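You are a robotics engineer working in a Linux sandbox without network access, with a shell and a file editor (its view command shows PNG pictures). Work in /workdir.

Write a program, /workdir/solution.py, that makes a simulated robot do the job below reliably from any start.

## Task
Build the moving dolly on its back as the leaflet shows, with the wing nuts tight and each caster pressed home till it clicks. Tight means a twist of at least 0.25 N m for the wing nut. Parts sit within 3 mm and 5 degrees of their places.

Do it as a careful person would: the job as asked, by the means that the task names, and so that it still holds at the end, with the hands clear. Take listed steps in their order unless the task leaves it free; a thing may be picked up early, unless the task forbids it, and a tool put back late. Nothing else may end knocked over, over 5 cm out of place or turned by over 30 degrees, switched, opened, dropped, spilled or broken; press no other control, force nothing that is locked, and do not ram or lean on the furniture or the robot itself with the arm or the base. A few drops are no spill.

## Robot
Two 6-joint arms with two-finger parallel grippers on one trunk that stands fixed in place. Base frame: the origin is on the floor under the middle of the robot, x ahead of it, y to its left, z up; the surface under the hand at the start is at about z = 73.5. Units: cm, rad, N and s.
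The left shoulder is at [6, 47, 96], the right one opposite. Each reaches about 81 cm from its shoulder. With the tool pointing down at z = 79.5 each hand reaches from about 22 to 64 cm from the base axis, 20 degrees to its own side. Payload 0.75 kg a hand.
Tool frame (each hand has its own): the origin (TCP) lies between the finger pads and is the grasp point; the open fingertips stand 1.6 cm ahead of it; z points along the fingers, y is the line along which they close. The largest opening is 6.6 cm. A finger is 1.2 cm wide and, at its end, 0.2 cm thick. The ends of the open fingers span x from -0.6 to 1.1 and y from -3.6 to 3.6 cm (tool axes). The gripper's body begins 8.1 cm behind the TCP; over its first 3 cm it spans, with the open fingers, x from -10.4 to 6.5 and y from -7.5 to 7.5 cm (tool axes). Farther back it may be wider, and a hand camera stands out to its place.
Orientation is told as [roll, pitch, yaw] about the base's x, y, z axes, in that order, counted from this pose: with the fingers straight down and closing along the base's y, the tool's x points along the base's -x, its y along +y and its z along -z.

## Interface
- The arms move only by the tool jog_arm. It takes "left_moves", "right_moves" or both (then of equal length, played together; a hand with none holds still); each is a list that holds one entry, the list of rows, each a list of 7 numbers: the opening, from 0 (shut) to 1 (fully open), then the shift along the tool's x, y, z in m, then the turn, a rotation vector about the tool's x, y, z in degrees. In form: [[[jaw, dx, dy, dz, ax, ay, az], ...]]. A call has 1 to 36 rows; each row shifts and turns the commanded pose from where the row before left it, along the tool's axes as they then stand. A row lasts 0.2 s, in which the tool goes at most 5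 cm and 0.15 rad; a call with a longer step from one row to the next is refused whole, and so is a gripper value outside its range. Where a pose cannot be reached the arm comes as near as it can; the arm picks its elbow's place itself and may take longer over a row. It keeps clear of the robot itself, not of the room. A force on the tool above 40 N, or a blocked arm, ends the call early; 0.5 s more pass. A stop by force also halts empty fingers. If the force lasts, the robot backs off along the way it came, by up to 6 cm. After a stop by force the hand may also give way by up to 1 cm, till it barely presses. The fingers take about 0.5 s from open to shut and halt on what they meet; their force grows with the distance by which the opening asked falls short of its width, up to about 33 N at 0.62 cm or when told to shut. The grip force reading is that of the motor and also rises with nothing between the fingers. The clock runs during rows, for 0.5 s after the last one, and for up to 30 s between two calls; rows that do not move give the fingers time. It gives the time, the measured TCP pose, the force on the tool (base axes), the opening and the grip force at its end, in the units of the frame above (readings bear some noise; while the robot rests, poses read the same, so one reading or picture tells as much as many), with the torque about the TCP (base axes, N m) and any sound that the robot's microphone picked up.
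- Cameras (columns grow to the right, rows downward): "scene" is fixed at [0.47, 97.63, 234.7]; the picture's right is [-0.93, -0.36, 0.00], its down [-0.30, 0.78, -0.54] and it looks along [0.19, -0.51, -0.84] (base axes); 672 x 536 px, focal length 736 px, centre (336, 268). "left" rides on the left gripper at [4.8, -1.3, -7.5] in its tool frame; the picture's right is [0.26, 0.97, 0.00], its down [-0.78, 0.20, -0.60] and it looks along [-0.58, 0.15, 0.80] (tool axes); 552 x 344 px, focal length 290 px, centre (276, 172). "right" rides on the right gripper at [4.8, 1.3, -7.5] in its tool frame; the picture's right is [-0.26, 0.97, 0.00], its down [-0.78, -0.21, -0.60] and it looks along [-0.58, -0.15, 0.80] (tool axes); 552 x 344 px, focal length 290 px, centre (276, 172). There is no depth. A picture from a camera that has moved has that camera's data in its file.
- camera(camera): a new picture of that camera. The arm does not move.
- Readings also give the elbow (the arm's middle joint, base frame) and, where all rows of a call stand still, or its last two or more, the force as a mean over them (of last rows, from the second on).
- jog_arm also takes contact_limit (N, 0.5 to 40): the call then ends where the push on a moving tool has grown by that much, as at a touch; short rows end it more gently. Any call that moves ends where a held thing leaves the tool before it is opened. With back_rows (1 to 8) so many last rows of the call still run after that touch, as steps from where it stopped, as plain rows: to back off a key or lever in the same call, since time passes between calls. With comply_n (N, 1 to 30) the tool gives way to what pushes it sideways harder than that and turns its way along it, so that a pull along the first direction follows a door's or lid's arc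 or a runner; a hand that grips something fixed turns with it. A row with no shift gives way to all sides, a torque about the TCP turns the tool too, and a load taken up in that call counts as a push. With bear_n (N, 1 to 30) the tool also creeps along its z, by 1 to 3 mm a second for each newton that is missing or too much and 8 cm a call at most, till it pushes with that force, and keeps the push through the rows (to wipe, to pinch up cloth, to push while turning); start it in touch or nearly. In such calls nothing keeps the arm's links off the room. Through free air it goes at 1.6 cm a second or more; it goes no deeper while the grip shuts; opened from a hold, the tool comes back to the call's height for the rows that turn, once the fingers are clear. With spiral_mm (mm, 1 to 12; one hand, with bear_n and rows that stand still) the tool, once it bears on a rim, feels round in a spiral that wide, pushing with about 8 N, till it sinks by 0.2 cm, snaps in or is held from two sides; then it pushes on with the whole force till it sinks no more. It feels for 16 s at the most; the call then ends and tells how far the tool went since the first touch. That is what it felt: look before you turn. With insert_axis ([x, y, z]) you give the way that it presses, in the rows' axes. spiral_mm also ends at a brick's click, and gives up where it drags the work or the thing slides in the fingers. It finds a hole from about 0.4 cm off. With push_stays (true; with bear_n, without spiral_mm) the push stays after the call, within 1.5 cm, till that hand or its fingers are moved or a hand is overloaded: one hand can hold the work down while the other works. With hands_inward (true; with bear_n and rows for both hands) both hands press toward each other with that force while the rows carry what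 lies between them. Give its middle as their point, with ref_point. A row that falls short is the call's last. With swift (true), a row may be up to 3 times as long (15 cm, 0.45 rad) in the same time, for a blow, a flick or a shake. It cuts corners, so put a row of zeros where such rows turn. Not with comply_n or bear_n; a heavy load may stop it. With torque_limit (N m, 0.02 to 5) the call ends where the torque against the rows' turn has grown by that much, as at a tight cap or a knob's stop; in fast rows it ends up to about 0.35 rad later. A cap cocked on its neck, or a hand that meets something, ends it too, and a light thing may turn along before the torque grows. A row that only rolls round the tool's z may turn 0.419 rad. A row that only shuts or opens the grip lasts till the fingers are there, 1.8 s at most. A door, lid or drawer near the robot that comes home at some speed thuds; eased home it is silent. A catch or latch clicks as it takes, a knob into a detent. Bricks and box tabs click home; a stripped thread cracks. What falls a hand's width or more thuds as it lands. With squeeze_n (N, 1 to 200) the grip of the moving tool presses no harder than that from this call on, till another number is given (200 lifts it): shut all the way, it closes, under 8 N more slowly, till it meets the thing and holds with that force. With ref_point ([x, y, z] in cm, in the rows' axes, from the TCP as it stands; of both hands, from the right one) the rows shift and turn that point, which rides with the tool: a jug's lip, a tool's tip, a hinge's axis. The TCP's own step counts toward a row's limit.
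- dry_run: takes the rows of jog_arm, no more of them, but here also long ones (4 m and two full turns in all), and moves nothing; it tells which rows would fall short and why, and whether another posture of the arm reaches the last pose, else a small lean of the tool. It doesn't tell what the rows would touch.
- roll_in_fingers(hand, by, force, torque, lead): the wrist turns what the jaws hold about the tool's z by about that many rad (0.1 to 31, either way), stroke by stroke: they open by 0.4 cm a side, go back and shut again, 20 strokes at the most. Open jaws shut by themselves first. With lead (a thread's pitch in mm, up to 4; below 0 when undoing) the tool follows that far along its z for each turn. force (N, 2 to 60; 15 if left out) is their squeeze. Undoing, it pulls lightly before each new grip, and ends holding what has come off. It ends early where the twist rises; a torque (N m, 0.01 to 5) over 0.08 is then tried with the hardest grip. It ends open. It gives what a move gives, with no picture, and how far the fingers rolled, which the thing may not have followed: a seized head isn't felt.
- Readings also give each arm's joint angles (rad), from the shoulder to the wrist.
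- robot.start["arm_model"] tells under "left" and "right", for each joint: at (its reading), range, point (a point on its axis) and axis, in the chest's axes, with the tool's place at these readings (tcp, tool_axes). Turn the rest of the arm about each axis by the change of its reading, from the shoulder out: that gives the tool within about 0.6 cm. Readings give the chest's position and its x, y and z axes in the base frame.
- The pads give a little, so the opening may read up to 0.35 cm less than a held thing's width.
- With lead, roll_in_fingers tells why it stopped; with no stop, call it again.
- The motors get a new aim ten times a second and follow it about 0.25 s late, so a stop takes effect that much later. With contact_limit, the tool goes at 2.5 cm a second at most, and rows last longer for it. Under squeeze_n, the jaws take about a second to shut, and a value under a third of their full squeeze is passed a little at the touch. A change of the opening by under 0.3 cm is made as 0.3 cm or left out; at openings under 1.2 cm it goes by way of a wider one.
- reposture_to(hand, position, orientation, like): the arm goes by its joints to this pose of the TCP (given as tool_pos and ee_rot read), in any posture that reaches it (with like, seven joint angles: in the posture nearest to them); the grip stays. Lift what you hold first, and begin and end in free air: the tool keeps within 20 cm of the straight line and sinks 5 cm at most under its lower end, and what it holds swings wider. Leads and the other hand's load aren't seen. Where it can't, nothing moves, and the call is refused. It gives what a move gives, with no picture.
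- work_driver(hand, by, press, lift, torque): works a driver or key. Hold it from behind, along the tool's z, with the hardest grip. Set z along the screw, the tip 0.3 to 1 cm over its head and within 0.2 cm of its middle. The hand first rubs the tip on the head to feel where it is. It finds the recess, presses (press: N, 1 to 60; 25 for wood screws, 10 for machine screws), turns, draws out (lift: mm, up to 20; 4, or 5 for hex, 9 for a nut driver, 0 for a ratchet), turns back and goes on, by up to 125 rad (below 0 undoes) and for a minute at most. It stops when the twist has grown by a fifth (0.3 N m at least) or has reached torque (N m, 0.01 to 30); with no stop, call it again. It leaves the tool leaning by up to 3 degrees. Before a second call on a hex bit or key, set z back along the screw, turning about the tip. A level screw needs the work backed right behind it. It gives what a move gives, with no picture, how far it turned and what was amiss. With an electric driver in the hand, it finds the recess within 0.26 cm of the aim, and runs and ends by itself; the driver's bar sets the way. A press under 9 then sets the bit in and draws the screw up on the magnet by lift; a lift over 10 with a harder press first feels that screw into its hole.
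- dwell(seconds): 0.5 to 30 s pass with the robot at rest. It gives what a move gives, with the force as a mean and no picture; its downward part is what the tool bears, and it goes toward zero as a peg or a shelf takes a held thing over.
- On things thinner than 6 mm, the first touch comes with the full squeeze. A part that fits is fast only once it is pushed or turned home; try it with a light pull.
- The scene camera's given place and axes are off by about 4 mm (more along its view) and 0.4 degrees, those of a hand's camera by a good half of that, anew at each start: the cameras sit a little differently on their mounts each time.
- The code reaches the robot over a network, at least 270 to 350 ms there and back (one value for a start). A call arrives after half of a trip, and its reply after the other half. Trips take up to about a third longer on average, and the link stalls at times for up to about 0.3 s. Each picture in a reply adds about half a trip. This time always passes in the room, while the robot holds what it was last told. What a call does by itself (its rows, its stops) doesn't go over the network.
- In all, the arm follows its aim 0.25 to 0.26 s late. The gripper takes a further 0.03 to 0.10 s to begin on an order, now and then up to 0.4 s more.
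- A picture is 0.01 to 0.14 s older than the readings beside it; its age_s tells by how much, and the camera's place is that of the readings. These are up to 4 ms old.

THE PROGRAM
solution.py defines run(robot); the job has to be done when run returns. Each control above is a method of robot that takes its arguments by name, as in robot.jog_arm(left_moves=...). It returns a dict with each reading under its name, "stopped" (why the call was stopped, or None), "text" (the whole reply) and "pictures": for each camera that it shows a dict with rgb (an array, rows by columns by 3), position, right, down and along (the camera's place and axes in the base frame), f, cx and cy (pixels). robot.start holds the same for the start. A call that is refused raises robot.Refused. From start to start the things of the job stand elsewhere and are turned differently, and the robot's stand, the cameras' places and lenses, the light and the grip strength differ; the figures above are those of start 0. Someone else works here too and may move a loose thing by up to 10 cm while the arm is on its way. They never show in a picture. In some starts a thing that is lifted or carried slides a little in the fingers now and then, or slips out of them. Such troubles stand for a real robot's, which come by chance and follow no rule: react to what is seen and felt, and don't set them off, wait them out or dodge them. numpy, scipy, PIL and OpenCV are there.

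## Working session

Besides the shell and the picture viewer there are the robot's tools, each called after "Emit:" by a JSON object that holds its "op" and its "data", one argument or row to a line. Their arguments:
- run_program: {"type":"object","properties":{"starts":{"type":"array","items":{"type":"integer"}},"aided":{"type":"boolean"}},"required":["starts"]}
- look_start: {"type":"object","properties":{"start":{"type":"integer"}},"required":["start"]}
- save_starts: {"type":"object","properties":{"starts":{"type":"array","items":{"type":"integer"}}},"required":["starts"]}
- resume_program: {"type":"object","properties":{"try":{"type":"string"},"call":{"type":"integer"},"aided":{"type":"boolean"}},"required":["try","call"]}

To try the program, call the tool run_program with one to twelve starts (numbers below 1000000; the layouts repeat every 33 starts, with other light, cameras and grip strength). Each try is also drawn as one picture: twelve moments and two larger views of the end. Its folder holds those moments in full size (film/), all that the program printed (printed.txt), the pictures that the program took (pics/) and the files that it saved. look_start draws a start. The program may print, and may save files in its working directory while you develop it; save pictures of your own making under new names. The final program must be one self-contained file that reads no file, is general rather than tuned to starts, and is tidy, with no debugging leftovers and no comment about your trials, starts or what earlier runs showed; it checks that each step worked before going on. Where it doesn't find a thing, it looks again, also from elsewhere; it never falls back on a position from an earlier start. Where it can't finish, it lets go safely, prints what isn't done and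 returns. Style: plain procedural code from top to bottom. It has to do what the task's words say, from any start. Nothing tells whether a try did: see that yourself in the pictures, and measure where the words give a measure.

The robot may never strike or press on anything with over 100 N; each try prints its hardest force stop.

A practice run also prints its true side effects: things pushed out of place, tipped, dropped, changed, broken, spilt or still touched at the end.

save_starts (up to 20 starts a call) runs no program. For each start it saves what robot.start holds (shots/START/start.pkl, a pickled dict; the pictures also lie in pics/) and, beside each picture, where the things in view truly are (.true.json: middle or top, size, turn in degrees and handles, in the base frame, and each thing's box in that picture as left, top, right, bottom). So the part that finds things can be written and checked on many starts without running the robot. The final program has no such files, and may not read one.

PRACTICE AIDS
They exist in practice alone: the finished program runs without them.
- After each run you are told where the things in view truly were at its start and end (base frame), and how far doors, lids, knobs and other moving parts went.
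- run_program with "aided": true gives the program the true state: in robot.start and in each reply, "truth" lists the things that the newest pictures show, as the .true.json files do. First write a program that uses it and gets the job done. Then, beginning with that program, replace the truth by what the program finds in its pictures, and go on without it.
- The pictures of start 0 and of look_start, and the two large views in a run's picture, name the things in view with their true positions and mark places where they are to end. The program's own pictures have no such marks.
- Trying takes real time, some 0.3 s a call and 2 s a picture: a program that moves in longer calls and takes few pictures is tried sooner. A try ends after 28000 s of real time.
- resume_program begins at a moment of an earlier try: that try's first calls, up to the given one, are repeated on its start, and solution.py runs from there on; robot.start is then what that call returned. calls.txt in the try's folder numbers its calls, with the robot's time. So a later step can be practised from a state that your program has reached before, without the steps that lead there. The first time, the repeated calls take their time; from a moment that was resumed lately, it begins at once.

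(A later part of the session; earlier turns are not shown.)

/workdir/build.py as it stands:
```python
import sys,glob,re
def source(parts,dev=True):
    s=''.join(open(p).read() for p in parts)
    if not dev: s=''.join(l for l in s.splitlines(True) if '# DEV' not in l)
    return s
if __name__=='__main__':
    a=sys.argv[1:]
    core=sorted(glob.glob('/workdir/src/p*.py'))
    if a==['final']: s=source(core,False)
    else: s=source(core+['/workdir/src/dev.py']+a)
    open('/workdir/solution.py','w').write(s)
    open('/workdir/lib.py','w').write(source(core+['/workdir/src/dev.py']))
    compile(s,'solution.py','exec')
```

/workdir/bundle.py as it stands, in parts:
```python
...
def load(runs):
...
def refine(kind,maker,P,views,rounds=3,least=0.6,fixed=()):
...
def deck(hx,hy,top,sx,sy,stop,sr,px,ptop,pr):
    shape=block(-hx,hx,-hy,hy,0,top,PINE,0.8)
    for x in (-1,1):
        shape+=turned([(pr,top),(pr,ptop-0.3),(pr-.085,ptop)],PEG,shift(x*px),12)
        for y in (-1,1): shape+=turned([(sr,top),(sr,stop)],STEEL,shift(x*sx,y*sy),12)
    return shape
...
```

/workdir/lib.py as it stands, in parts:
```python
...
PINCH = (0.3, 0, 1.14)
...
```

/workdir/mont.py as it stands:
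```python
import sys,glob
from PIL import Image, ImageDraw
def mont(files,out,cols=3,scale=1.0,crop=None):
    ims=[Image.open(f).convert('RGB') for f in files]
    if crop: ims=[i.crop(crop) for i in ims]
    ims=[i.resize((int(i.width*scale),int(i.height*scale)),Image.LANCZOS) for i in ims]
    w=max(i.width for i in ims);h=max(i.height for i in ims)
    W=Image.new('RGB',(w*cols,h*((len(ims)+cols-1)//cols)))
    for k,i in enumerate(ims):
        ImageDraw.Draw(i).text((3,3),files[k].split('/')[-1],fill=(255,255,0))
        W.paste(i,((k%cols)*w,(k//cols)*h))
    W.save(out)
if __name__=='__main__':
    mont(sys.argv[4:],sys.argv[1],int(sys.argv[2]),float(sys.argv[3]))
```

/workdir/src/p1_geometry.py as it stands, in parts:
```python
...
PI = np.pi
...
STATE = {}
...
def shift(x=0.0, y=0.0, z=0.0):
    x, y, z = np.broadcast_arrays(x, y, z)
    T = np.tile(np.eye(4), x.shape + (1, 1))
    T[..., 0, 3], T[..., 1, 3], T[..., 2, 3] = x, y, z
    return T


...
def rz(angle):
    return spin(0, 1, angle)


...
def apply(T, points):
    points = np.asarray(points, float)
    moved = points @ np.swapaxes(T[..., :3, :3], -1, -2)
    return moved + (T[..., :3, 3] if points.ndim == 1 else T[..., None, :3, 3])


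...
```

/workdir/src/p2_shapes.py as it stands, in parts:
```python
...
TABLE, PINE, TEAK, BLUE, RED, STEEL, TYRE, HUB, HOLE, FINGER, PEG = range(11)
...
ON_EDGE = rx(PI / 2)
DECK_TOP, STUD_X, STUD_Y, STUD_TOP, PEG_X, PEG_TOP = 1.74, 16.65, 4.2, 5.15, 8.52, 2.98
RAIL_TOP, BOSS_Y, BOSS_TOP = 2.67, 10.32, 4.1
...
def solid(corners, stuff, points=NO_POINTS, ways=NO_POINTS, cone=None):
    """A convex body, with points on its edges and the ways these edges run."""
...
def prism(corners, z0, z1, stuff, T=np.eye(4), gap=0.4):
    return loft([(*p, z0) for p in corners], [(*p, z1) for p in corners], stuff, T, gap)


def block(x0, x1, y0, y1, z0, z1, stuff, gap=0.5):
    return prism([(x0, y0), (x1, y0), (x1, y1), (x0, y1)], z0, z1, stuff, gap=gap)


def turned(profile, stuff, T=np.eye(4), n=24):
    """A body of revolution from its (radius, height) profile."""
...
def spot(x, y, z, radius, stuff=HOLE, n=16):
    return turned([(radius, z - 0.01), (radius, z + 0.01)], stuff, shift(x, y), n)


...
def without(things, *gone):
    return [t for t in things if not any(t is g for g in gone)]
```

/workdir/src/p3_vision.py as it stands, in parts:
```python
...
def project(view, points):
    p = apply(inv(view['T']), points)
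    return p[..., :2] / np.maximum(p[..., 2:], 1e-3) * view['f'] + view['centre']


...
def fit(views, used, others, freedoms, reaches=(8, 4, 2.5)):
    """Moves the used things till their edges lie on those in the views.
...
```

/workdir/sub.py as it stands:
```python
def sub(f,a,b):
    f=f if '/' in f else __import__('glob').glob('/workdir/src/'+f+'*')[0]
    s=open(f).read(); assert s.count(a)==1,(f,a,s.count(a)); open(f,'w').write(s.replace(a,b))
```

```bash
cd /workdir && cat > t_a.py <<'E'
from bundle import *
V=[v for v in load(['016']) if v['tag']=='sight']
tiles=[]
for v in V[::4][:8]:
    view=v['view']; d=v['used'][0]; eye=apply(inv(d['T']),view['T'][:3,3])
    best=None
    for x in (-19,19):
        for y in (-12.5,12.5):
            p=project(view,apply(d['T'],(x,y,1)))
            vis=(eye[0]*np.sign(x)>19)+(eye[1]*np.sign(y)>12.5)
            if 40<p[0]<510 and 30<p[1]<314 and vis: best=p
    if best is None: continue
    x,y=best.astype(int); tiles.append(cv2.resize(view['rgb'][y-30:y+30,x-40:x+40],None,fx=5,fy=5,interpolation=cv2.INTER_CUBIC))
V=[v for v in load(['016']) if v['tag']=='refit' and v['used'][0]['kind'] in('spine',)]
im=V[0]['view']['rgb']; tiles.append(cv2.resize(im[:200,:267],(400,300),interpolation=cv2.INTER_CUBIC))
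print(len(tiles))
while len(tiles)%3: tiles.append(tiles[0]*0)
cv2.imwrite('v/a.png',np.vstack([np.hstack(tiles[i:i+3]) for i in range(0,len(tiles),3)])[...,::-1])
E
python t_a.py
```

```text
6
```

View /workdir/v/a.png

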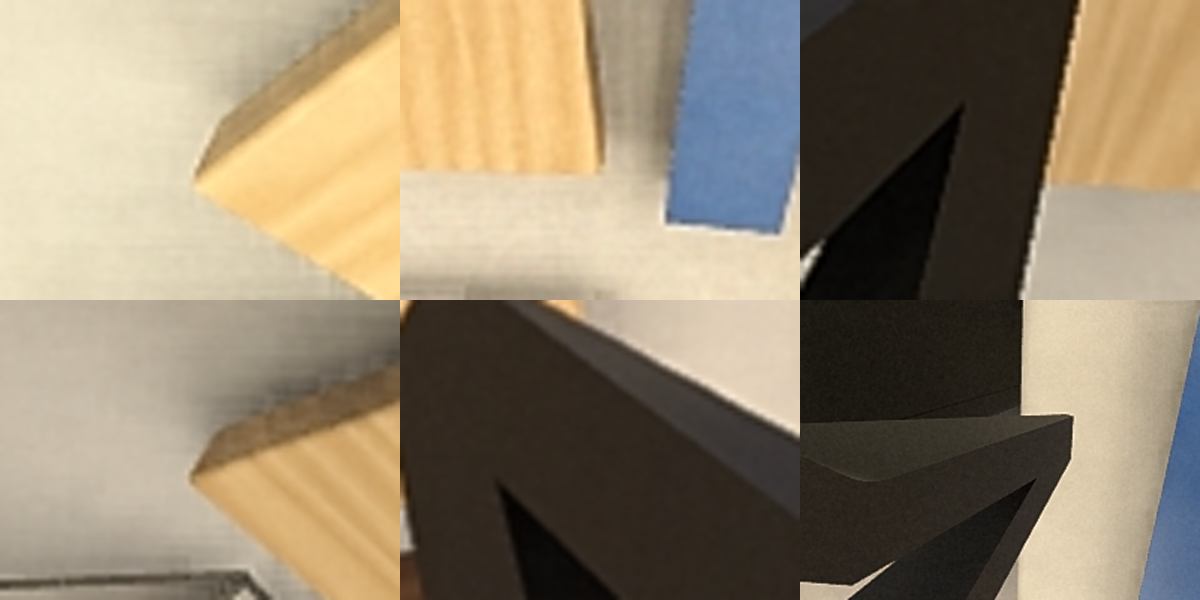

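```bash
cd /workdir && python - <<'E'
from sub import sub
sub('p2','DECK_TOP, STUD_X, STUD_Y, STUD_TOP, PEG_X, PEG_TOP = 1.74, 16.65, 4.2, 5.15, 8.52, 2.98\nRAIL_TOP, BOSS_Y, BOSS_TOP = 2.67, 10.32, 4.1',
 'DECK_TOP, STUD_X, STUD_Y, STUD_TOP, PEG_X, PEG_TOP = 1.8, 16.63, 4.2, 5.25, 8.52, 3.06\nRAIL_TOP, BOSS_Y, BOSS_TOP = 2.8, 10.36, 4.2')
sub('p2','for s in spot(x, 0, z, 0.4)]','for s in spot(x, 0, z, 0.43)]')
sub('p2','''    shape = (block(-2.28, 2.28, -1.73, 1.73, 1.6, RAIL_TOP, TEAK) + block(-2.28, 2.28, 1.73, 12.5, 0, RAIL_TOP, TEAK)
             + block(-2.28, 2.28, -12.5, -1.73, 0, RAIL_TOP, TEAK))''','''    shape = (block(-2.29, 2.29, -1.6, 1.6, 1.66, RAIL_TOP, TEAK) + block(-2.29, 2.29, 1.6, 12.52, 0, RAIL_TOP, TEAK)
             + block(-2.29, 2.29, -12.52, -1.6, 0, RAIL_TOP, TEAK))''')
sub('p2','spot(0, y * STUD_Y, RAIL_TOP, 0.4)','spot(0, y * STUD_Y, RAIL_TOP, 0.46)')
sub('p2','turned([(1.1, RAIL_TOP), (1.1, BOSS_TOP - 0.02)]','turned([(1.11, RAIL_TOP), (1.11, BOSS_TOP - 0.02)]')
sub('p2','spot(0, y * BOSS_Y, BOSS_TOP - 0.01, 1.1, STEEL, 24) + spot(0, y * BOSS_Y, BOSS_TOP, 0.52)','spot(0, y * BOSS_Y, BOSS_TOP - 0.01, 1.12, STEEL, 24) + spot(0, y * BOSS_Y, BOSS_TOP, 0.53)')
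sub('p2','''    shape = block(-19, 19, -12.5, 12.5, 0, DECK_TOP, PINE, 0.8)
''','''    shape = block(-19, 19, -12.5, 12.5, 0, DECK_TOP, PINE, 0.8)
    clear = shape[0]['points'][:, 2] > 0
    shape[0].update(points=shape[0]['points'][clear], ways=shape[0]['ways'][clear])
''')
E
python build.py src/xlib.py src/x6.py
cat > t_a.py <<'E'
from bundle import *
V=load(['016'])
L.STATE['things']=[]
for run,ns in (('016_start12',(21,23,34,36,43,45)),('016_start3',(21,23,34,36,43,45))):
  for v in V:
    if v['run']==run and v['n'] in ns and v['tag']=='assembly':
        view=v['view']; th=[dict(t) for t in v['things']]; deck=[t for t in th if t['kind']=='deck'][0]
        held=[t for t in th if t['held']][0]; held['T']=view['tool']@held['grip']; old=inv(deck['T'])@held['T']
        for t in th:
            if t['seat'] is not None: t['T']=deck['T']@shift(z=.06)@t['seat']
        sp=np.array([0.2, 0.12, 0.15, 0.03, 0.08, 0.03])
        c1=fit([view],[held],without(th,held),[([held],view['tool']@shift(*PINCH),sp)],(12,8,4,2.5))
        parts=[deck]+[t for t in th if t['seat'] is not None]
        c2=fit([view],parts,without(th,*parts),[(parts,shift(*view['tool'][:2,3],76.5),[.3,.3,.1,.003,.003,.012])],(14,8,4,2.5))
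        new=inv(deck['T'])@held['T']
        d=view['tool'][:3,:3].T@deck['T'][:3,:3]@(new[:3,3]-old[:3,3])
        print(run,v['n'],held['kind'],'%.2f'%held['match'],'old',old[:3,3],'new',new[:3,3],'change in tool axes',d,'base',deck['T'][:3,:3]@(new[:3,3]-old[:3,3]),None if c2 is None else np.sqrt(np.diag(c2))[:3],np.sqrt(np.diag(c1))[:3])
E
python t_a.py
```

```text
016_start12 21 spine 1.00 old [-0.15  0.09  7.07] new [-0.21  0.08  7.1 ] change in tool axes [-0.06  0.02 -0.04] base [-0.02  0.06  0.03] [0.09 0.14 0.08] [0.08 0.02 0.05]
016_start12 23 spine 0.98 old [-0.15  0.02  4.82] new [-0.13  0.03  4.85] change in tool axes [ 0.03 -0.   -0.02] base [ 0.01 -0.03  0.03] None [0.08 0.02 0.05]
016_start12 34 rail 0.82 old [16.87 -0.24  8.13] new [16.83 -0.25  8.01] change in tool axes [-0.01 -0.05  0.12] base [-0.01  0.05 -0.12] [0.03 0.05 0.07] [0.03 0.01 0.03]
016_start12 36 rail 0.83 old [16.55  0.17  6.89] new [16.43  0.24  6.78] change in tool axes [ 0.07 -0.12  0.11] base [ 0.06  0.12 -0.11] [0.03 0.05 0.06] [0.03 0.01 0.03]
016_start12 43 rail 0.66 old [-16.5    0.38   7.75] new [-16.62   0.45   7.63] change in tool axes [ 0.07 -0.11  0.12] base [ 0.06  0.12 -0.12] [0.03 0.05 0.07] [0.07 0.01 0.09]
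016_start12 45 rail 0.67 old [-16.63   0.09   6.71] new [-16.69   0.13   6.59] change in tool axes [ 0.05 -0.06  0.12] base [ 0.04  0.07 -0.12] [0.03 0.05 0.07] [0.06 0.01 0.07]
016_start3 21 spine 0.98 old [ 0.04 -0.01  6.99] new [-0.03 -0.04  7.02] change in tool axes [-0.06  0.02 -0.05] base [-0.02  0.07  0.03] [0.08 0.16 0.08] [0.09 0.02 0.04]
016_start3 23 spine 1.00 old [ 0.07 -0.07  5.16] new [ 0.12 -0.06  5.18] change in tool axes [ 0.05 -0.   -0.01] base [ 0.   -0.05  0.02] None [0.08 0.02 0.05]
016_start3 34 rail 0.94 old [16.94  0.31  8.22] new [16.89  0.55  8.05] change in tool axes [-0.24  0.05  0.16] base [ 0.24  0.06 -0.17] [0.05 0.05 0.09] [0.03 0.01 0.03]
016_start3 36 rail 0.95 old [16.7  -0.15  6.5 ] new [16.66  0.1   6.34] change in tool axes [-0.25  0.03  0.16] base [ 0.25  0.03 -0.17] [0.04 0.04 0.07] [0.03 0.01 0.03]
016_start3 43 rail 0.80 old [-16.78   0.14   8.23] new [-16.73  -0.03   8.15] change in tool axes [-0.18  0.05  0.09] base [-0.17 -0.05 -0.09] [0.03 0.05 0.07] [0.03 0.01 0.03]
016_start3 45 rail 0.85 old [-16.61   0.11   6.53] new [-16.7    0.06   6.42] change in tool axes [-0.05 -0.09  0.11] base [-0.05  0.09 -0.11] [0.03 0.05 0.06] [0.03 0.01 0.03]
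```

```bash
cd /workdir && sed -n '/STATE nut0 call/,$p' runs/016_start12/trace.txt | cut -c1-170 | grep -v 'assembly\|^travel\|^nudged\|^deck m' | awk '/^PLAN/{n=0} {n++; if (n<24) print}'; ls runs/016_start12/*.jpg | tail -3
```

```text
STATE nut0 call 261
PLAN ring [ 56.6 -29.2  74.2] right 8 1.6 lean 20
   r577 [55.70 -28.02 80.06] off[0.19 0.22 0.32] w6.56/0 F[10 5 -4] Mz-0.05 [-1.0 0.9] stops so far: 1, the hardest at 43 N
view 112 refit ring 0.66/62
moved [ 0.26  0.23 -0.03 -0.    0.    0.  ]
   r579 [55.48 -28.96 78.11] off[0.02 0.08 0.46] w6.56/0 F[1 2 3] Mz-0.10 [1.0 1.1] stops so far: 1, the hardest at 43 N
view 113 refit ring 0.65/57
moved [ 0.01 -0.   -0.02 -0.    0.   -0.  ]
   r581 [55.97 -29.12 76.41] off[-0.09 -0.08 -0.00] w6.56/0 F[-9 -5 3] Mz-0.02 [1.1 -1.0] stops so far: 1, the hardest at 43 N
   r583 [56.15 -29.24 75.40] off[-0.09 0.11 -0.03] w6.56/0 F[-7 -3 3] Mz-0.11 [1.1 -0.7] stops so far: 1, the hardest at 43 N
   r584 [56.24 -29.39 75.40] off[-0.03 -0.01 -0.02] w6.56/0 F[-6 -3 2] Mz-0.06 [1.0 -0.8] stops so far: 1, the hardest at 43 N
   r586 [56.43 -29.37 75.54] off[-0.08 0.04 -0.03] w5.04/13 F[-8 -4 2] Mz0.04 [1.0 -1.0] stops so far: 1, the hardest at 43 N
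   r588 [56.39 -29.33 79.97] off[-0.03 0.01 -0.11] w5.04/13 F[3 2 -4] Mz0.04 [-0.9 -0.4] stops so far: 1, the hardest at 43 N
view 114 grip ring 0.45/50
slid [-0.097, 0.007, 0.021, 0.001, -0.005, -0.0]
take failed
seat costs [1.1 1.5 3.5 inf inf inf inf inf inf inf inf inf inf inf inf inf inf inf inf inf inf 1.3 0.8 0.7]
   r592 [58.94 -11.05 84.51] off[0.07 -0.10 0.09] w5.04/13 F[-12 -8 0] Mz-0.03 [1.0 -0.5] stops so far: 1, the hardest at 43 N
view 115 grip ring 0.40/49
slid [-0.101, -0.009, 0.033, 0.001, -0.014, -0.001]
   r594 [59.13 -10.94 82.86] off[0.08 0.05 0.03] w5.04/13 F[2 2 2] Mz-0.01 [0.9 1.0] stops so far: 1, the hardest at 43 N
view 117 grip ring 0.28/49
slid [-0.012, 0.004, -0.003, -0.0, -0.004, 0.0]
   r596 [59.12 -11.05 82.25] off[0.11 -0.09 0.10] w5.04/12 F[1 1 3] Mz0.03 [1.0 1.1] stops so far: 1, the hardest at 43 N
PLAN ring [ 41.5 -30.5  74.2] right 0 0.5 lean 0
   r611 [41.74 -30.15 79.98] off[0.05 0.18 0.11] w6.54/0 F[2 2 3] Mz-0.07 [1.0 1.2] stops so far: 1, the hardest at 43 N
view 121 refit ring 0.77/61
moved [ 0.36 -0.18 -0.02  0.    0.   -0.  ]
   r613 [41.43 -30.69 78.13] off[-0.05 0.01 0.09] w6.54/0 F[1 1 3] Mz-0.01 [1.0 1.1] stops so far: 1, the hardest at 43 N
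view 122 refit ring 0.66/63
moved [-0.02  0.   -0.03  0.    0.   -0.  ]
   r615 [41.38 -30.80 76.70] off[-0.24 -0.12 -0.04] w6.54/0 F[-6 -2 3] Mz0.02 [1.0 -1.2] stops so far: 1, the hardest at 43 N
   r616 [41.59 -30.69 76.66] off[0.04 -0.08 -0.00] w6.54/0 F[-5 -3 2] Mz0.00 [1.0 -1.0] stops so far: 1, the hardest at 43 N
   r618 [41.60 -30.67 75.56] off[0.02 -0.06 0.09] w6.54/0 F[-4 -2 3] Mz0.04 [1.0 -0.8] stops so far: 1, the hardest at 43 N
   r620 [41.63 -30.64 75.54] off[0.00 -0.00 -0.00] w5.08/14 F[-4 -2 3] Mz0.03 [1.1 -0.7] stops so far: 1, the hardest at 43 N
   r621 [41.60 -30.65 79.99] off[-0.01 -0.00 -0.03] w5.02/13 F[-0 -1 -4] Mz0.04 [-0.6 -0.9] stops so far: 1, the hardest at 43 N
view 123 grip ring 0.52/57
slid [-0.1, -0.056, -0.012, 0.005, -0.042, 0.0]
take failed
seat costs [0.1 0.1 0.1 0.1 0.1 0.1 0.1 0.1 0.1 0.1 0.4 1.9 inf 0.9 0.3 0.1 0.1 0.1 0.1 0.1 0.1 0.1 0.1 0.1]
   r625 [38.90 -12.55 84.34] off[0.08 0.10 0.13] w5.02/13 F[-7 -8 1] Mz-0.02 [1.1 -1.0] stops so far: 1, the hardest at 43 N
view 124 grip ring 0.49/57
slid [-0.092, -0.058, -0.012, -0.0, -0.044, 0.0]
   r627 [38.87 -12.83 83.18] off[0.02 0.10 0.32] w5.02/12 F[2 1 2] Mz-0.02 [0.7 1.0] stops so far: 1, the hardest at 43 N
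view 126 grip ring 0.32/58
slid [-0.028, -0.005, -0.011, -0.0, -0.004, 0.0]
   r629 [38.81 -12.91 82.16] off[-0.01 0.03 0.07] w5.02/13 F[2 1 3] Mz0.03 [1.1 1.2] stops so far: 1, the hardest at 43 N
PLAN caster [ 41.2  -19.42  75.22] right 12 3.6 lean 42
   r645 [42.28 -26.61 79.10] off[0.22 -0.05 0.14] w6.52/0 F[1 1 2] Mz0.19 [0.9 1.1] stops so far: 1, the hardest at 43 N
view 130 refit caster 0.87/140
moved [ 0.03  0.18  1.24 -0.01  0.03 -0.19]
   r647 [42.60 -26.49 77.32] off[-0.14 -0.05 -0.14] w6.52/0 F[-7 -1 3] Mz-0.14 [1.0 -1.1] stops so far: 1, the hardest at 43 N
view 131 refit caster 0.88/144
moved [ 0.01 -0.    0.04  0.    0.   -0.  ]
   r649 [42.57 -25.65 76.64] off[-0.04 -0.12 0.14] w6.52/0 F[-5 -3 3] Mz0.18 [0.9 -1.1] stops so far: 1, the hardest at 43 N
   r651 [42.78 -24.56 76.13] off[0.08 0.04 0.46] w6.42/0 F[-9 -4 14] Mz-0.09 [1.8 0.5] stops so far: 1, the hardest at 43 N
   r652 [42.90 -24.46 76.03] off[0.44 0.19 0.47] w6.40/0 F[-5 -2 16] Mz-0.17 [2.1 1.7] stops so far: 1, the hardest at 43 N
   r653 [42.92 -24.51 75.91] off[0.39 0.13 0.33] w6.40/0 F[-0 -3 20] Mz-0.19 [2.3 2.5] stops so far: 1, the hardest at 43 N
   r654 [42.91 -24.61 75.82] off[0.34 0.07 0.28] w6.44/0 F[2 -1 22] Mz-0.06 [2.5 3.0] stops so far: 1, the hardest at 43 N
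   r656 [42.72 -24.71 75.45] off[0.11 -0.00 -0.01] w4.92/33 F[6 2 15] Mz0.22 [2.0 2.8] stops so far: 1, the hardest at 43 N
   r657 [42.11 -25.04 78.45] off[-0.40 -0.30 -1.39] w4.92/33 F[6 2 -8] Mz-0.15 [-1.0 0.9] stops so far: 1, the hardest at 43 N
view 132 grip caster 0.71/120
slid [-0.062, -0.261, -0.031, -0.005, 0.056, 0.002]
seat costs [inf inf inf inf inf inf inf inf inf inf 2.6 1.6 2.  3.6 inf 3.  1.8 1.6 2.  inf inf inf inf inf]
   r664 [57.52 -11.61 89.55] off[0.06 -0.10 0.32] w4.92/33 F[-11 -5 -1] Mz-0.12 [1.0 -1.0] stops so far: 1, the hardest at 43 N
view 133 grip caster 0.79/123
slid [0.053, -0.049, 0.074, -0.005, 0.085, -0.025]
   r667 [57.61 -11.50 87.71] off[-0.09 0.04 -0.01] w4.92/33 F[-11 -4 -0] Mz-0.17 [1.0 -0.6] stops so far: 1, the hardest at 43 N
view 135 grip caster 0.79/127
slid [0.001, -0.003, 0.003, 0.001, 0.004, -0.002]
PLAN caster [ 51.96 -27.25  75.22] right 132 5.6 lean 42
   r707 [45.14 -28.55 79.07] off[0.06 0.02 0.07] w6.60/0 F[1 1 3] Mz-0.14 [1.0 1.1] stops so far: 1, the hardest at 43 N
view 141 refit caster 0.85/129
moved [-0.05  0.02 -0.1   0.07 -0.04  0.  ]
   r709 [46.33 -28.53 77.12] off[-0.06 0.03 -0.05] w6.60/0 F[-4 -2 4] Mz0.01 [1.0 -0.8] stops so far: 1, the hardest at 43 N
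view 142 refit caster 0.84/132
moved [ 0.01  0.01  0.02  0.   -0.    0.  ]
   r711 [47.35 -28.47 76.52] off[-0.09 0.16 0.03] w6.60/0 F[-5 -2 4] Mz-0.18 [1.0 -1.0] stops so far: 1, the hardest at 43 N
   r712 [47.36 -28.69 76.42] off[0.07 0.07 0.06] w6.60/0 F[3 2 -6] Mz-0.03 [-1.0 0.3] stops so far: 1, the hardest at 43 N
   r714 [48.03 -29.09 75.46] off[-0.26 -0.17 -0.06] w6.60/0 F[-3 -2 4] Mz-0.12 [1.0 -0.6] stops so far: 1, the hardest at 43 N
   r715 [48.37 -28.89 75.63] off[0.04 -0.08 0.06] w6.60/0 F[-4 -4 4] Mz-0.04 [1.0 -1.1] stops so far: 1, the hardest at 43 N
   r717 [48.37 -28.84 75.59] off[0.00 0.00 0.00] w4.82/33 F[-2 -1 3] Mz-0.15 [0.9 -0.3] stops so far: 1, the hardest at 43 N
   r718 [48.47 -28.76 80.17] off[0.14 0.10 0.11] w4.82/33 F[5 4 -7] Mz-0.06 [-0.8 1.1] stops so far: 1, the hardest at 43 N
view 143 grip caster 0.89/97
slid [-0.018, 0.061, 0.065, -0.002, -0.001, 0.004]
seat costs [inf inf inf inf inf inf inf 2.3 1.9 1.8 2.7 inf inf inf inf inf inf 2.3 1.9 1.8 1.9 2.1 inf inf]
   r725 [37.63 -14.41 88.66] off[-0.07 -0.26 -0.23] w4.82/33 F[2 0 2] Mz0.22 [1.0 1.2] stops so far: 1, the hardest at 43 N
view 144 grip caster 0.83/100
slid [-0.02, 0.007, 0.038, -0.002, -0.008, -0.005]
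   r727 [37.74 -14.09 87.54] off[-0.13 0.02 -0.03] w4.82/32 F[-6 -4 1] Mz0.19 [0.9 -1.1] stops so far: 1, the hardest at 43 N
view 146 grip caster 0.81/104
slid [-0.001, -0.0, 0.002, -0.001, -0.0, -0.0]
   r729 [37.89 -14.18 86.87] off[0.02 0.01 0.11] w4.82/33 F[-6 -3 2] Mz0.19 [1.1 -0.7] stops so far: 1, the hardest at 43 N
runs/016_start12/f149.jpg
runs/016_start12/f150.jpg
runs/016_start12/f151.jpg
```

```bash
cd /workdir && sed -i "s/extra = \[l.split('; the commanded')\[0\] for l in reply\['text'\].split('\\\\n') if not l.startswith(('time',/extra = [l.split('; the commanded')[0][:110] for l in reply['text'].split('\\\\n') if not l.startswith(('time', 'stops so far',/" src/dev.py && grep -n "extra =" src/dev.py; cd runs/016_start12 && python ../../mont.py ../../v/a.png 3 0.62 f121.jpg f122.jpg f123.jpg f130.jpg f131.jpg f132.jpg f141.jpg f142.jpg f143.jpg
```

```text
17:    extra = [l.split('; the commanded')[0][:110] for l in reply['text'].split('\n') if not l.startswith(('time', 'stops so far', 'left_', 'right_', 'chest', 'left joints', 'right joints'))]
```

View /workdir/v/a.png

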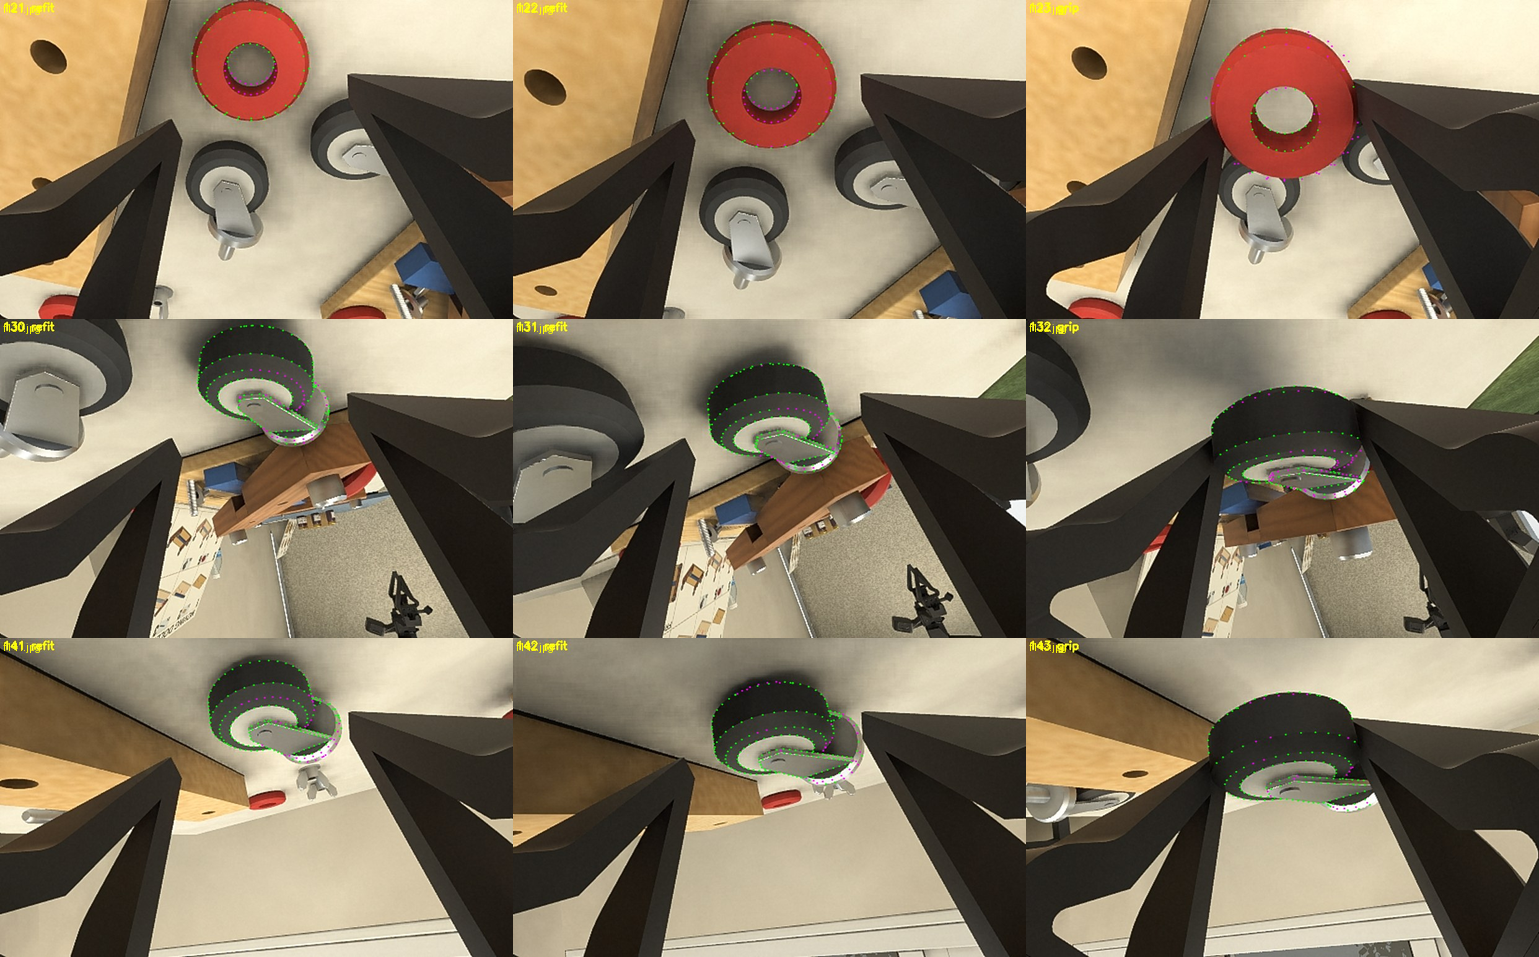

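```bash
cd /workdir && cat > t_b.py <<'E'
from bundle import *
V=load(['009','010','011','012','013','014','015','016'])
def ring(ri,rt,ro,h,hc,n=24):
    wall = [(ri, 0, -h), (rt, 0, -h), (ro, 0, -hc), (ro, 0, hc), (rt, 0, h), (ri, 0, h)]
    shape = []
    for k in range(n):
        here, there = rz(k * 2 * PI / n), rz((k + 1) * 2 * PI / n)
        shape.append(solid(np.vstack([apply(here, wall), apply(there, wall)]), RED, apply(here, wall), np.tile(here[:3, 1], (len(wall), 1))))
    return shape
refine('ring',ring,dict(ri=1.25,rt=2.5,ro=2.8,h=.7,hc=.42),[v for v in V if v['tag']=='refit'],5,least=.5,fixed=('ro',))
def nut(rf,hf,r0,r1,hh,t,a0,b0,a1,b1,a2,b2,a3,b3,a4,b4,a5,rh):
    shape = turned([(rf, 0), (rf, hf)], STEEL) + turned([(r0, hf), (r1, hh)], STEEL, n=20)
    wing = np.array([(a0, b0), (a1, b1), (a2, b2), (a3, b3), (a4, b4), (a5, hh)])
    for side in (-1, 1):
        shape += prism(wing * [side, 1], -t, t, STEEL, ON_EDGE, 0.25)
    return shape + spot(0, 0, hh, rh) + spot(0, 0, 0, rh)
refine('nut',nut,dict(rf=1.21,hf=.2,r0=.85,r1=.76,hh=1.19,t=.17,a0=.7,b0=.15,a1=1.93,b1=.97,a2=2.12,b2=2.07,a3=1.72,b3=2.51,a4=1.2,b4=2.3,a5=.65,rh=.41),V,5,least=.6,fixed=('a2',))
E
python t_b.py; cd runs/016_start3; python ../../mont.py ../../v/a.png 3 0.62 f049.jpg f050.jpg f053.jpg f056.jpg f062.jpg f064.jpg
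```

```text
ring 6 views
rms 0.475 match 0.896 
rms 0.343 match 0.952 
rms 0.243 match 0.958 
rms 0.237 match 0.953 
rms 0.234 match 0.953 ri=1.263(0.008) rt=2.551(0.012) h=0.684(0.012) hc=0.351(0.025)
nut 31 views
rms 0.525 match 0.797 
rms 0.468 match 0.832 
rms 0.285 match 0.833 
rms 0.282 match 0.840 
rms 0.278 match 0.844 rf=1.222(0.007) hf=0.008(0.083) r0=0.859(0.007) r1=0.767(0.005) hh=1.020(0.077) t=0.176(0.003) a0=0.712(0.226) b0=-0.128(0.195) a1=2.089(0.020) b1=1.013(0.095) b2=1.989(0.077) a3=1.717(0.013) b3=2.340(0.076) a4=1.215(0.028) b4=2.124(0.091) a5=0.697(0.009) rh=0.427(0.003)
```

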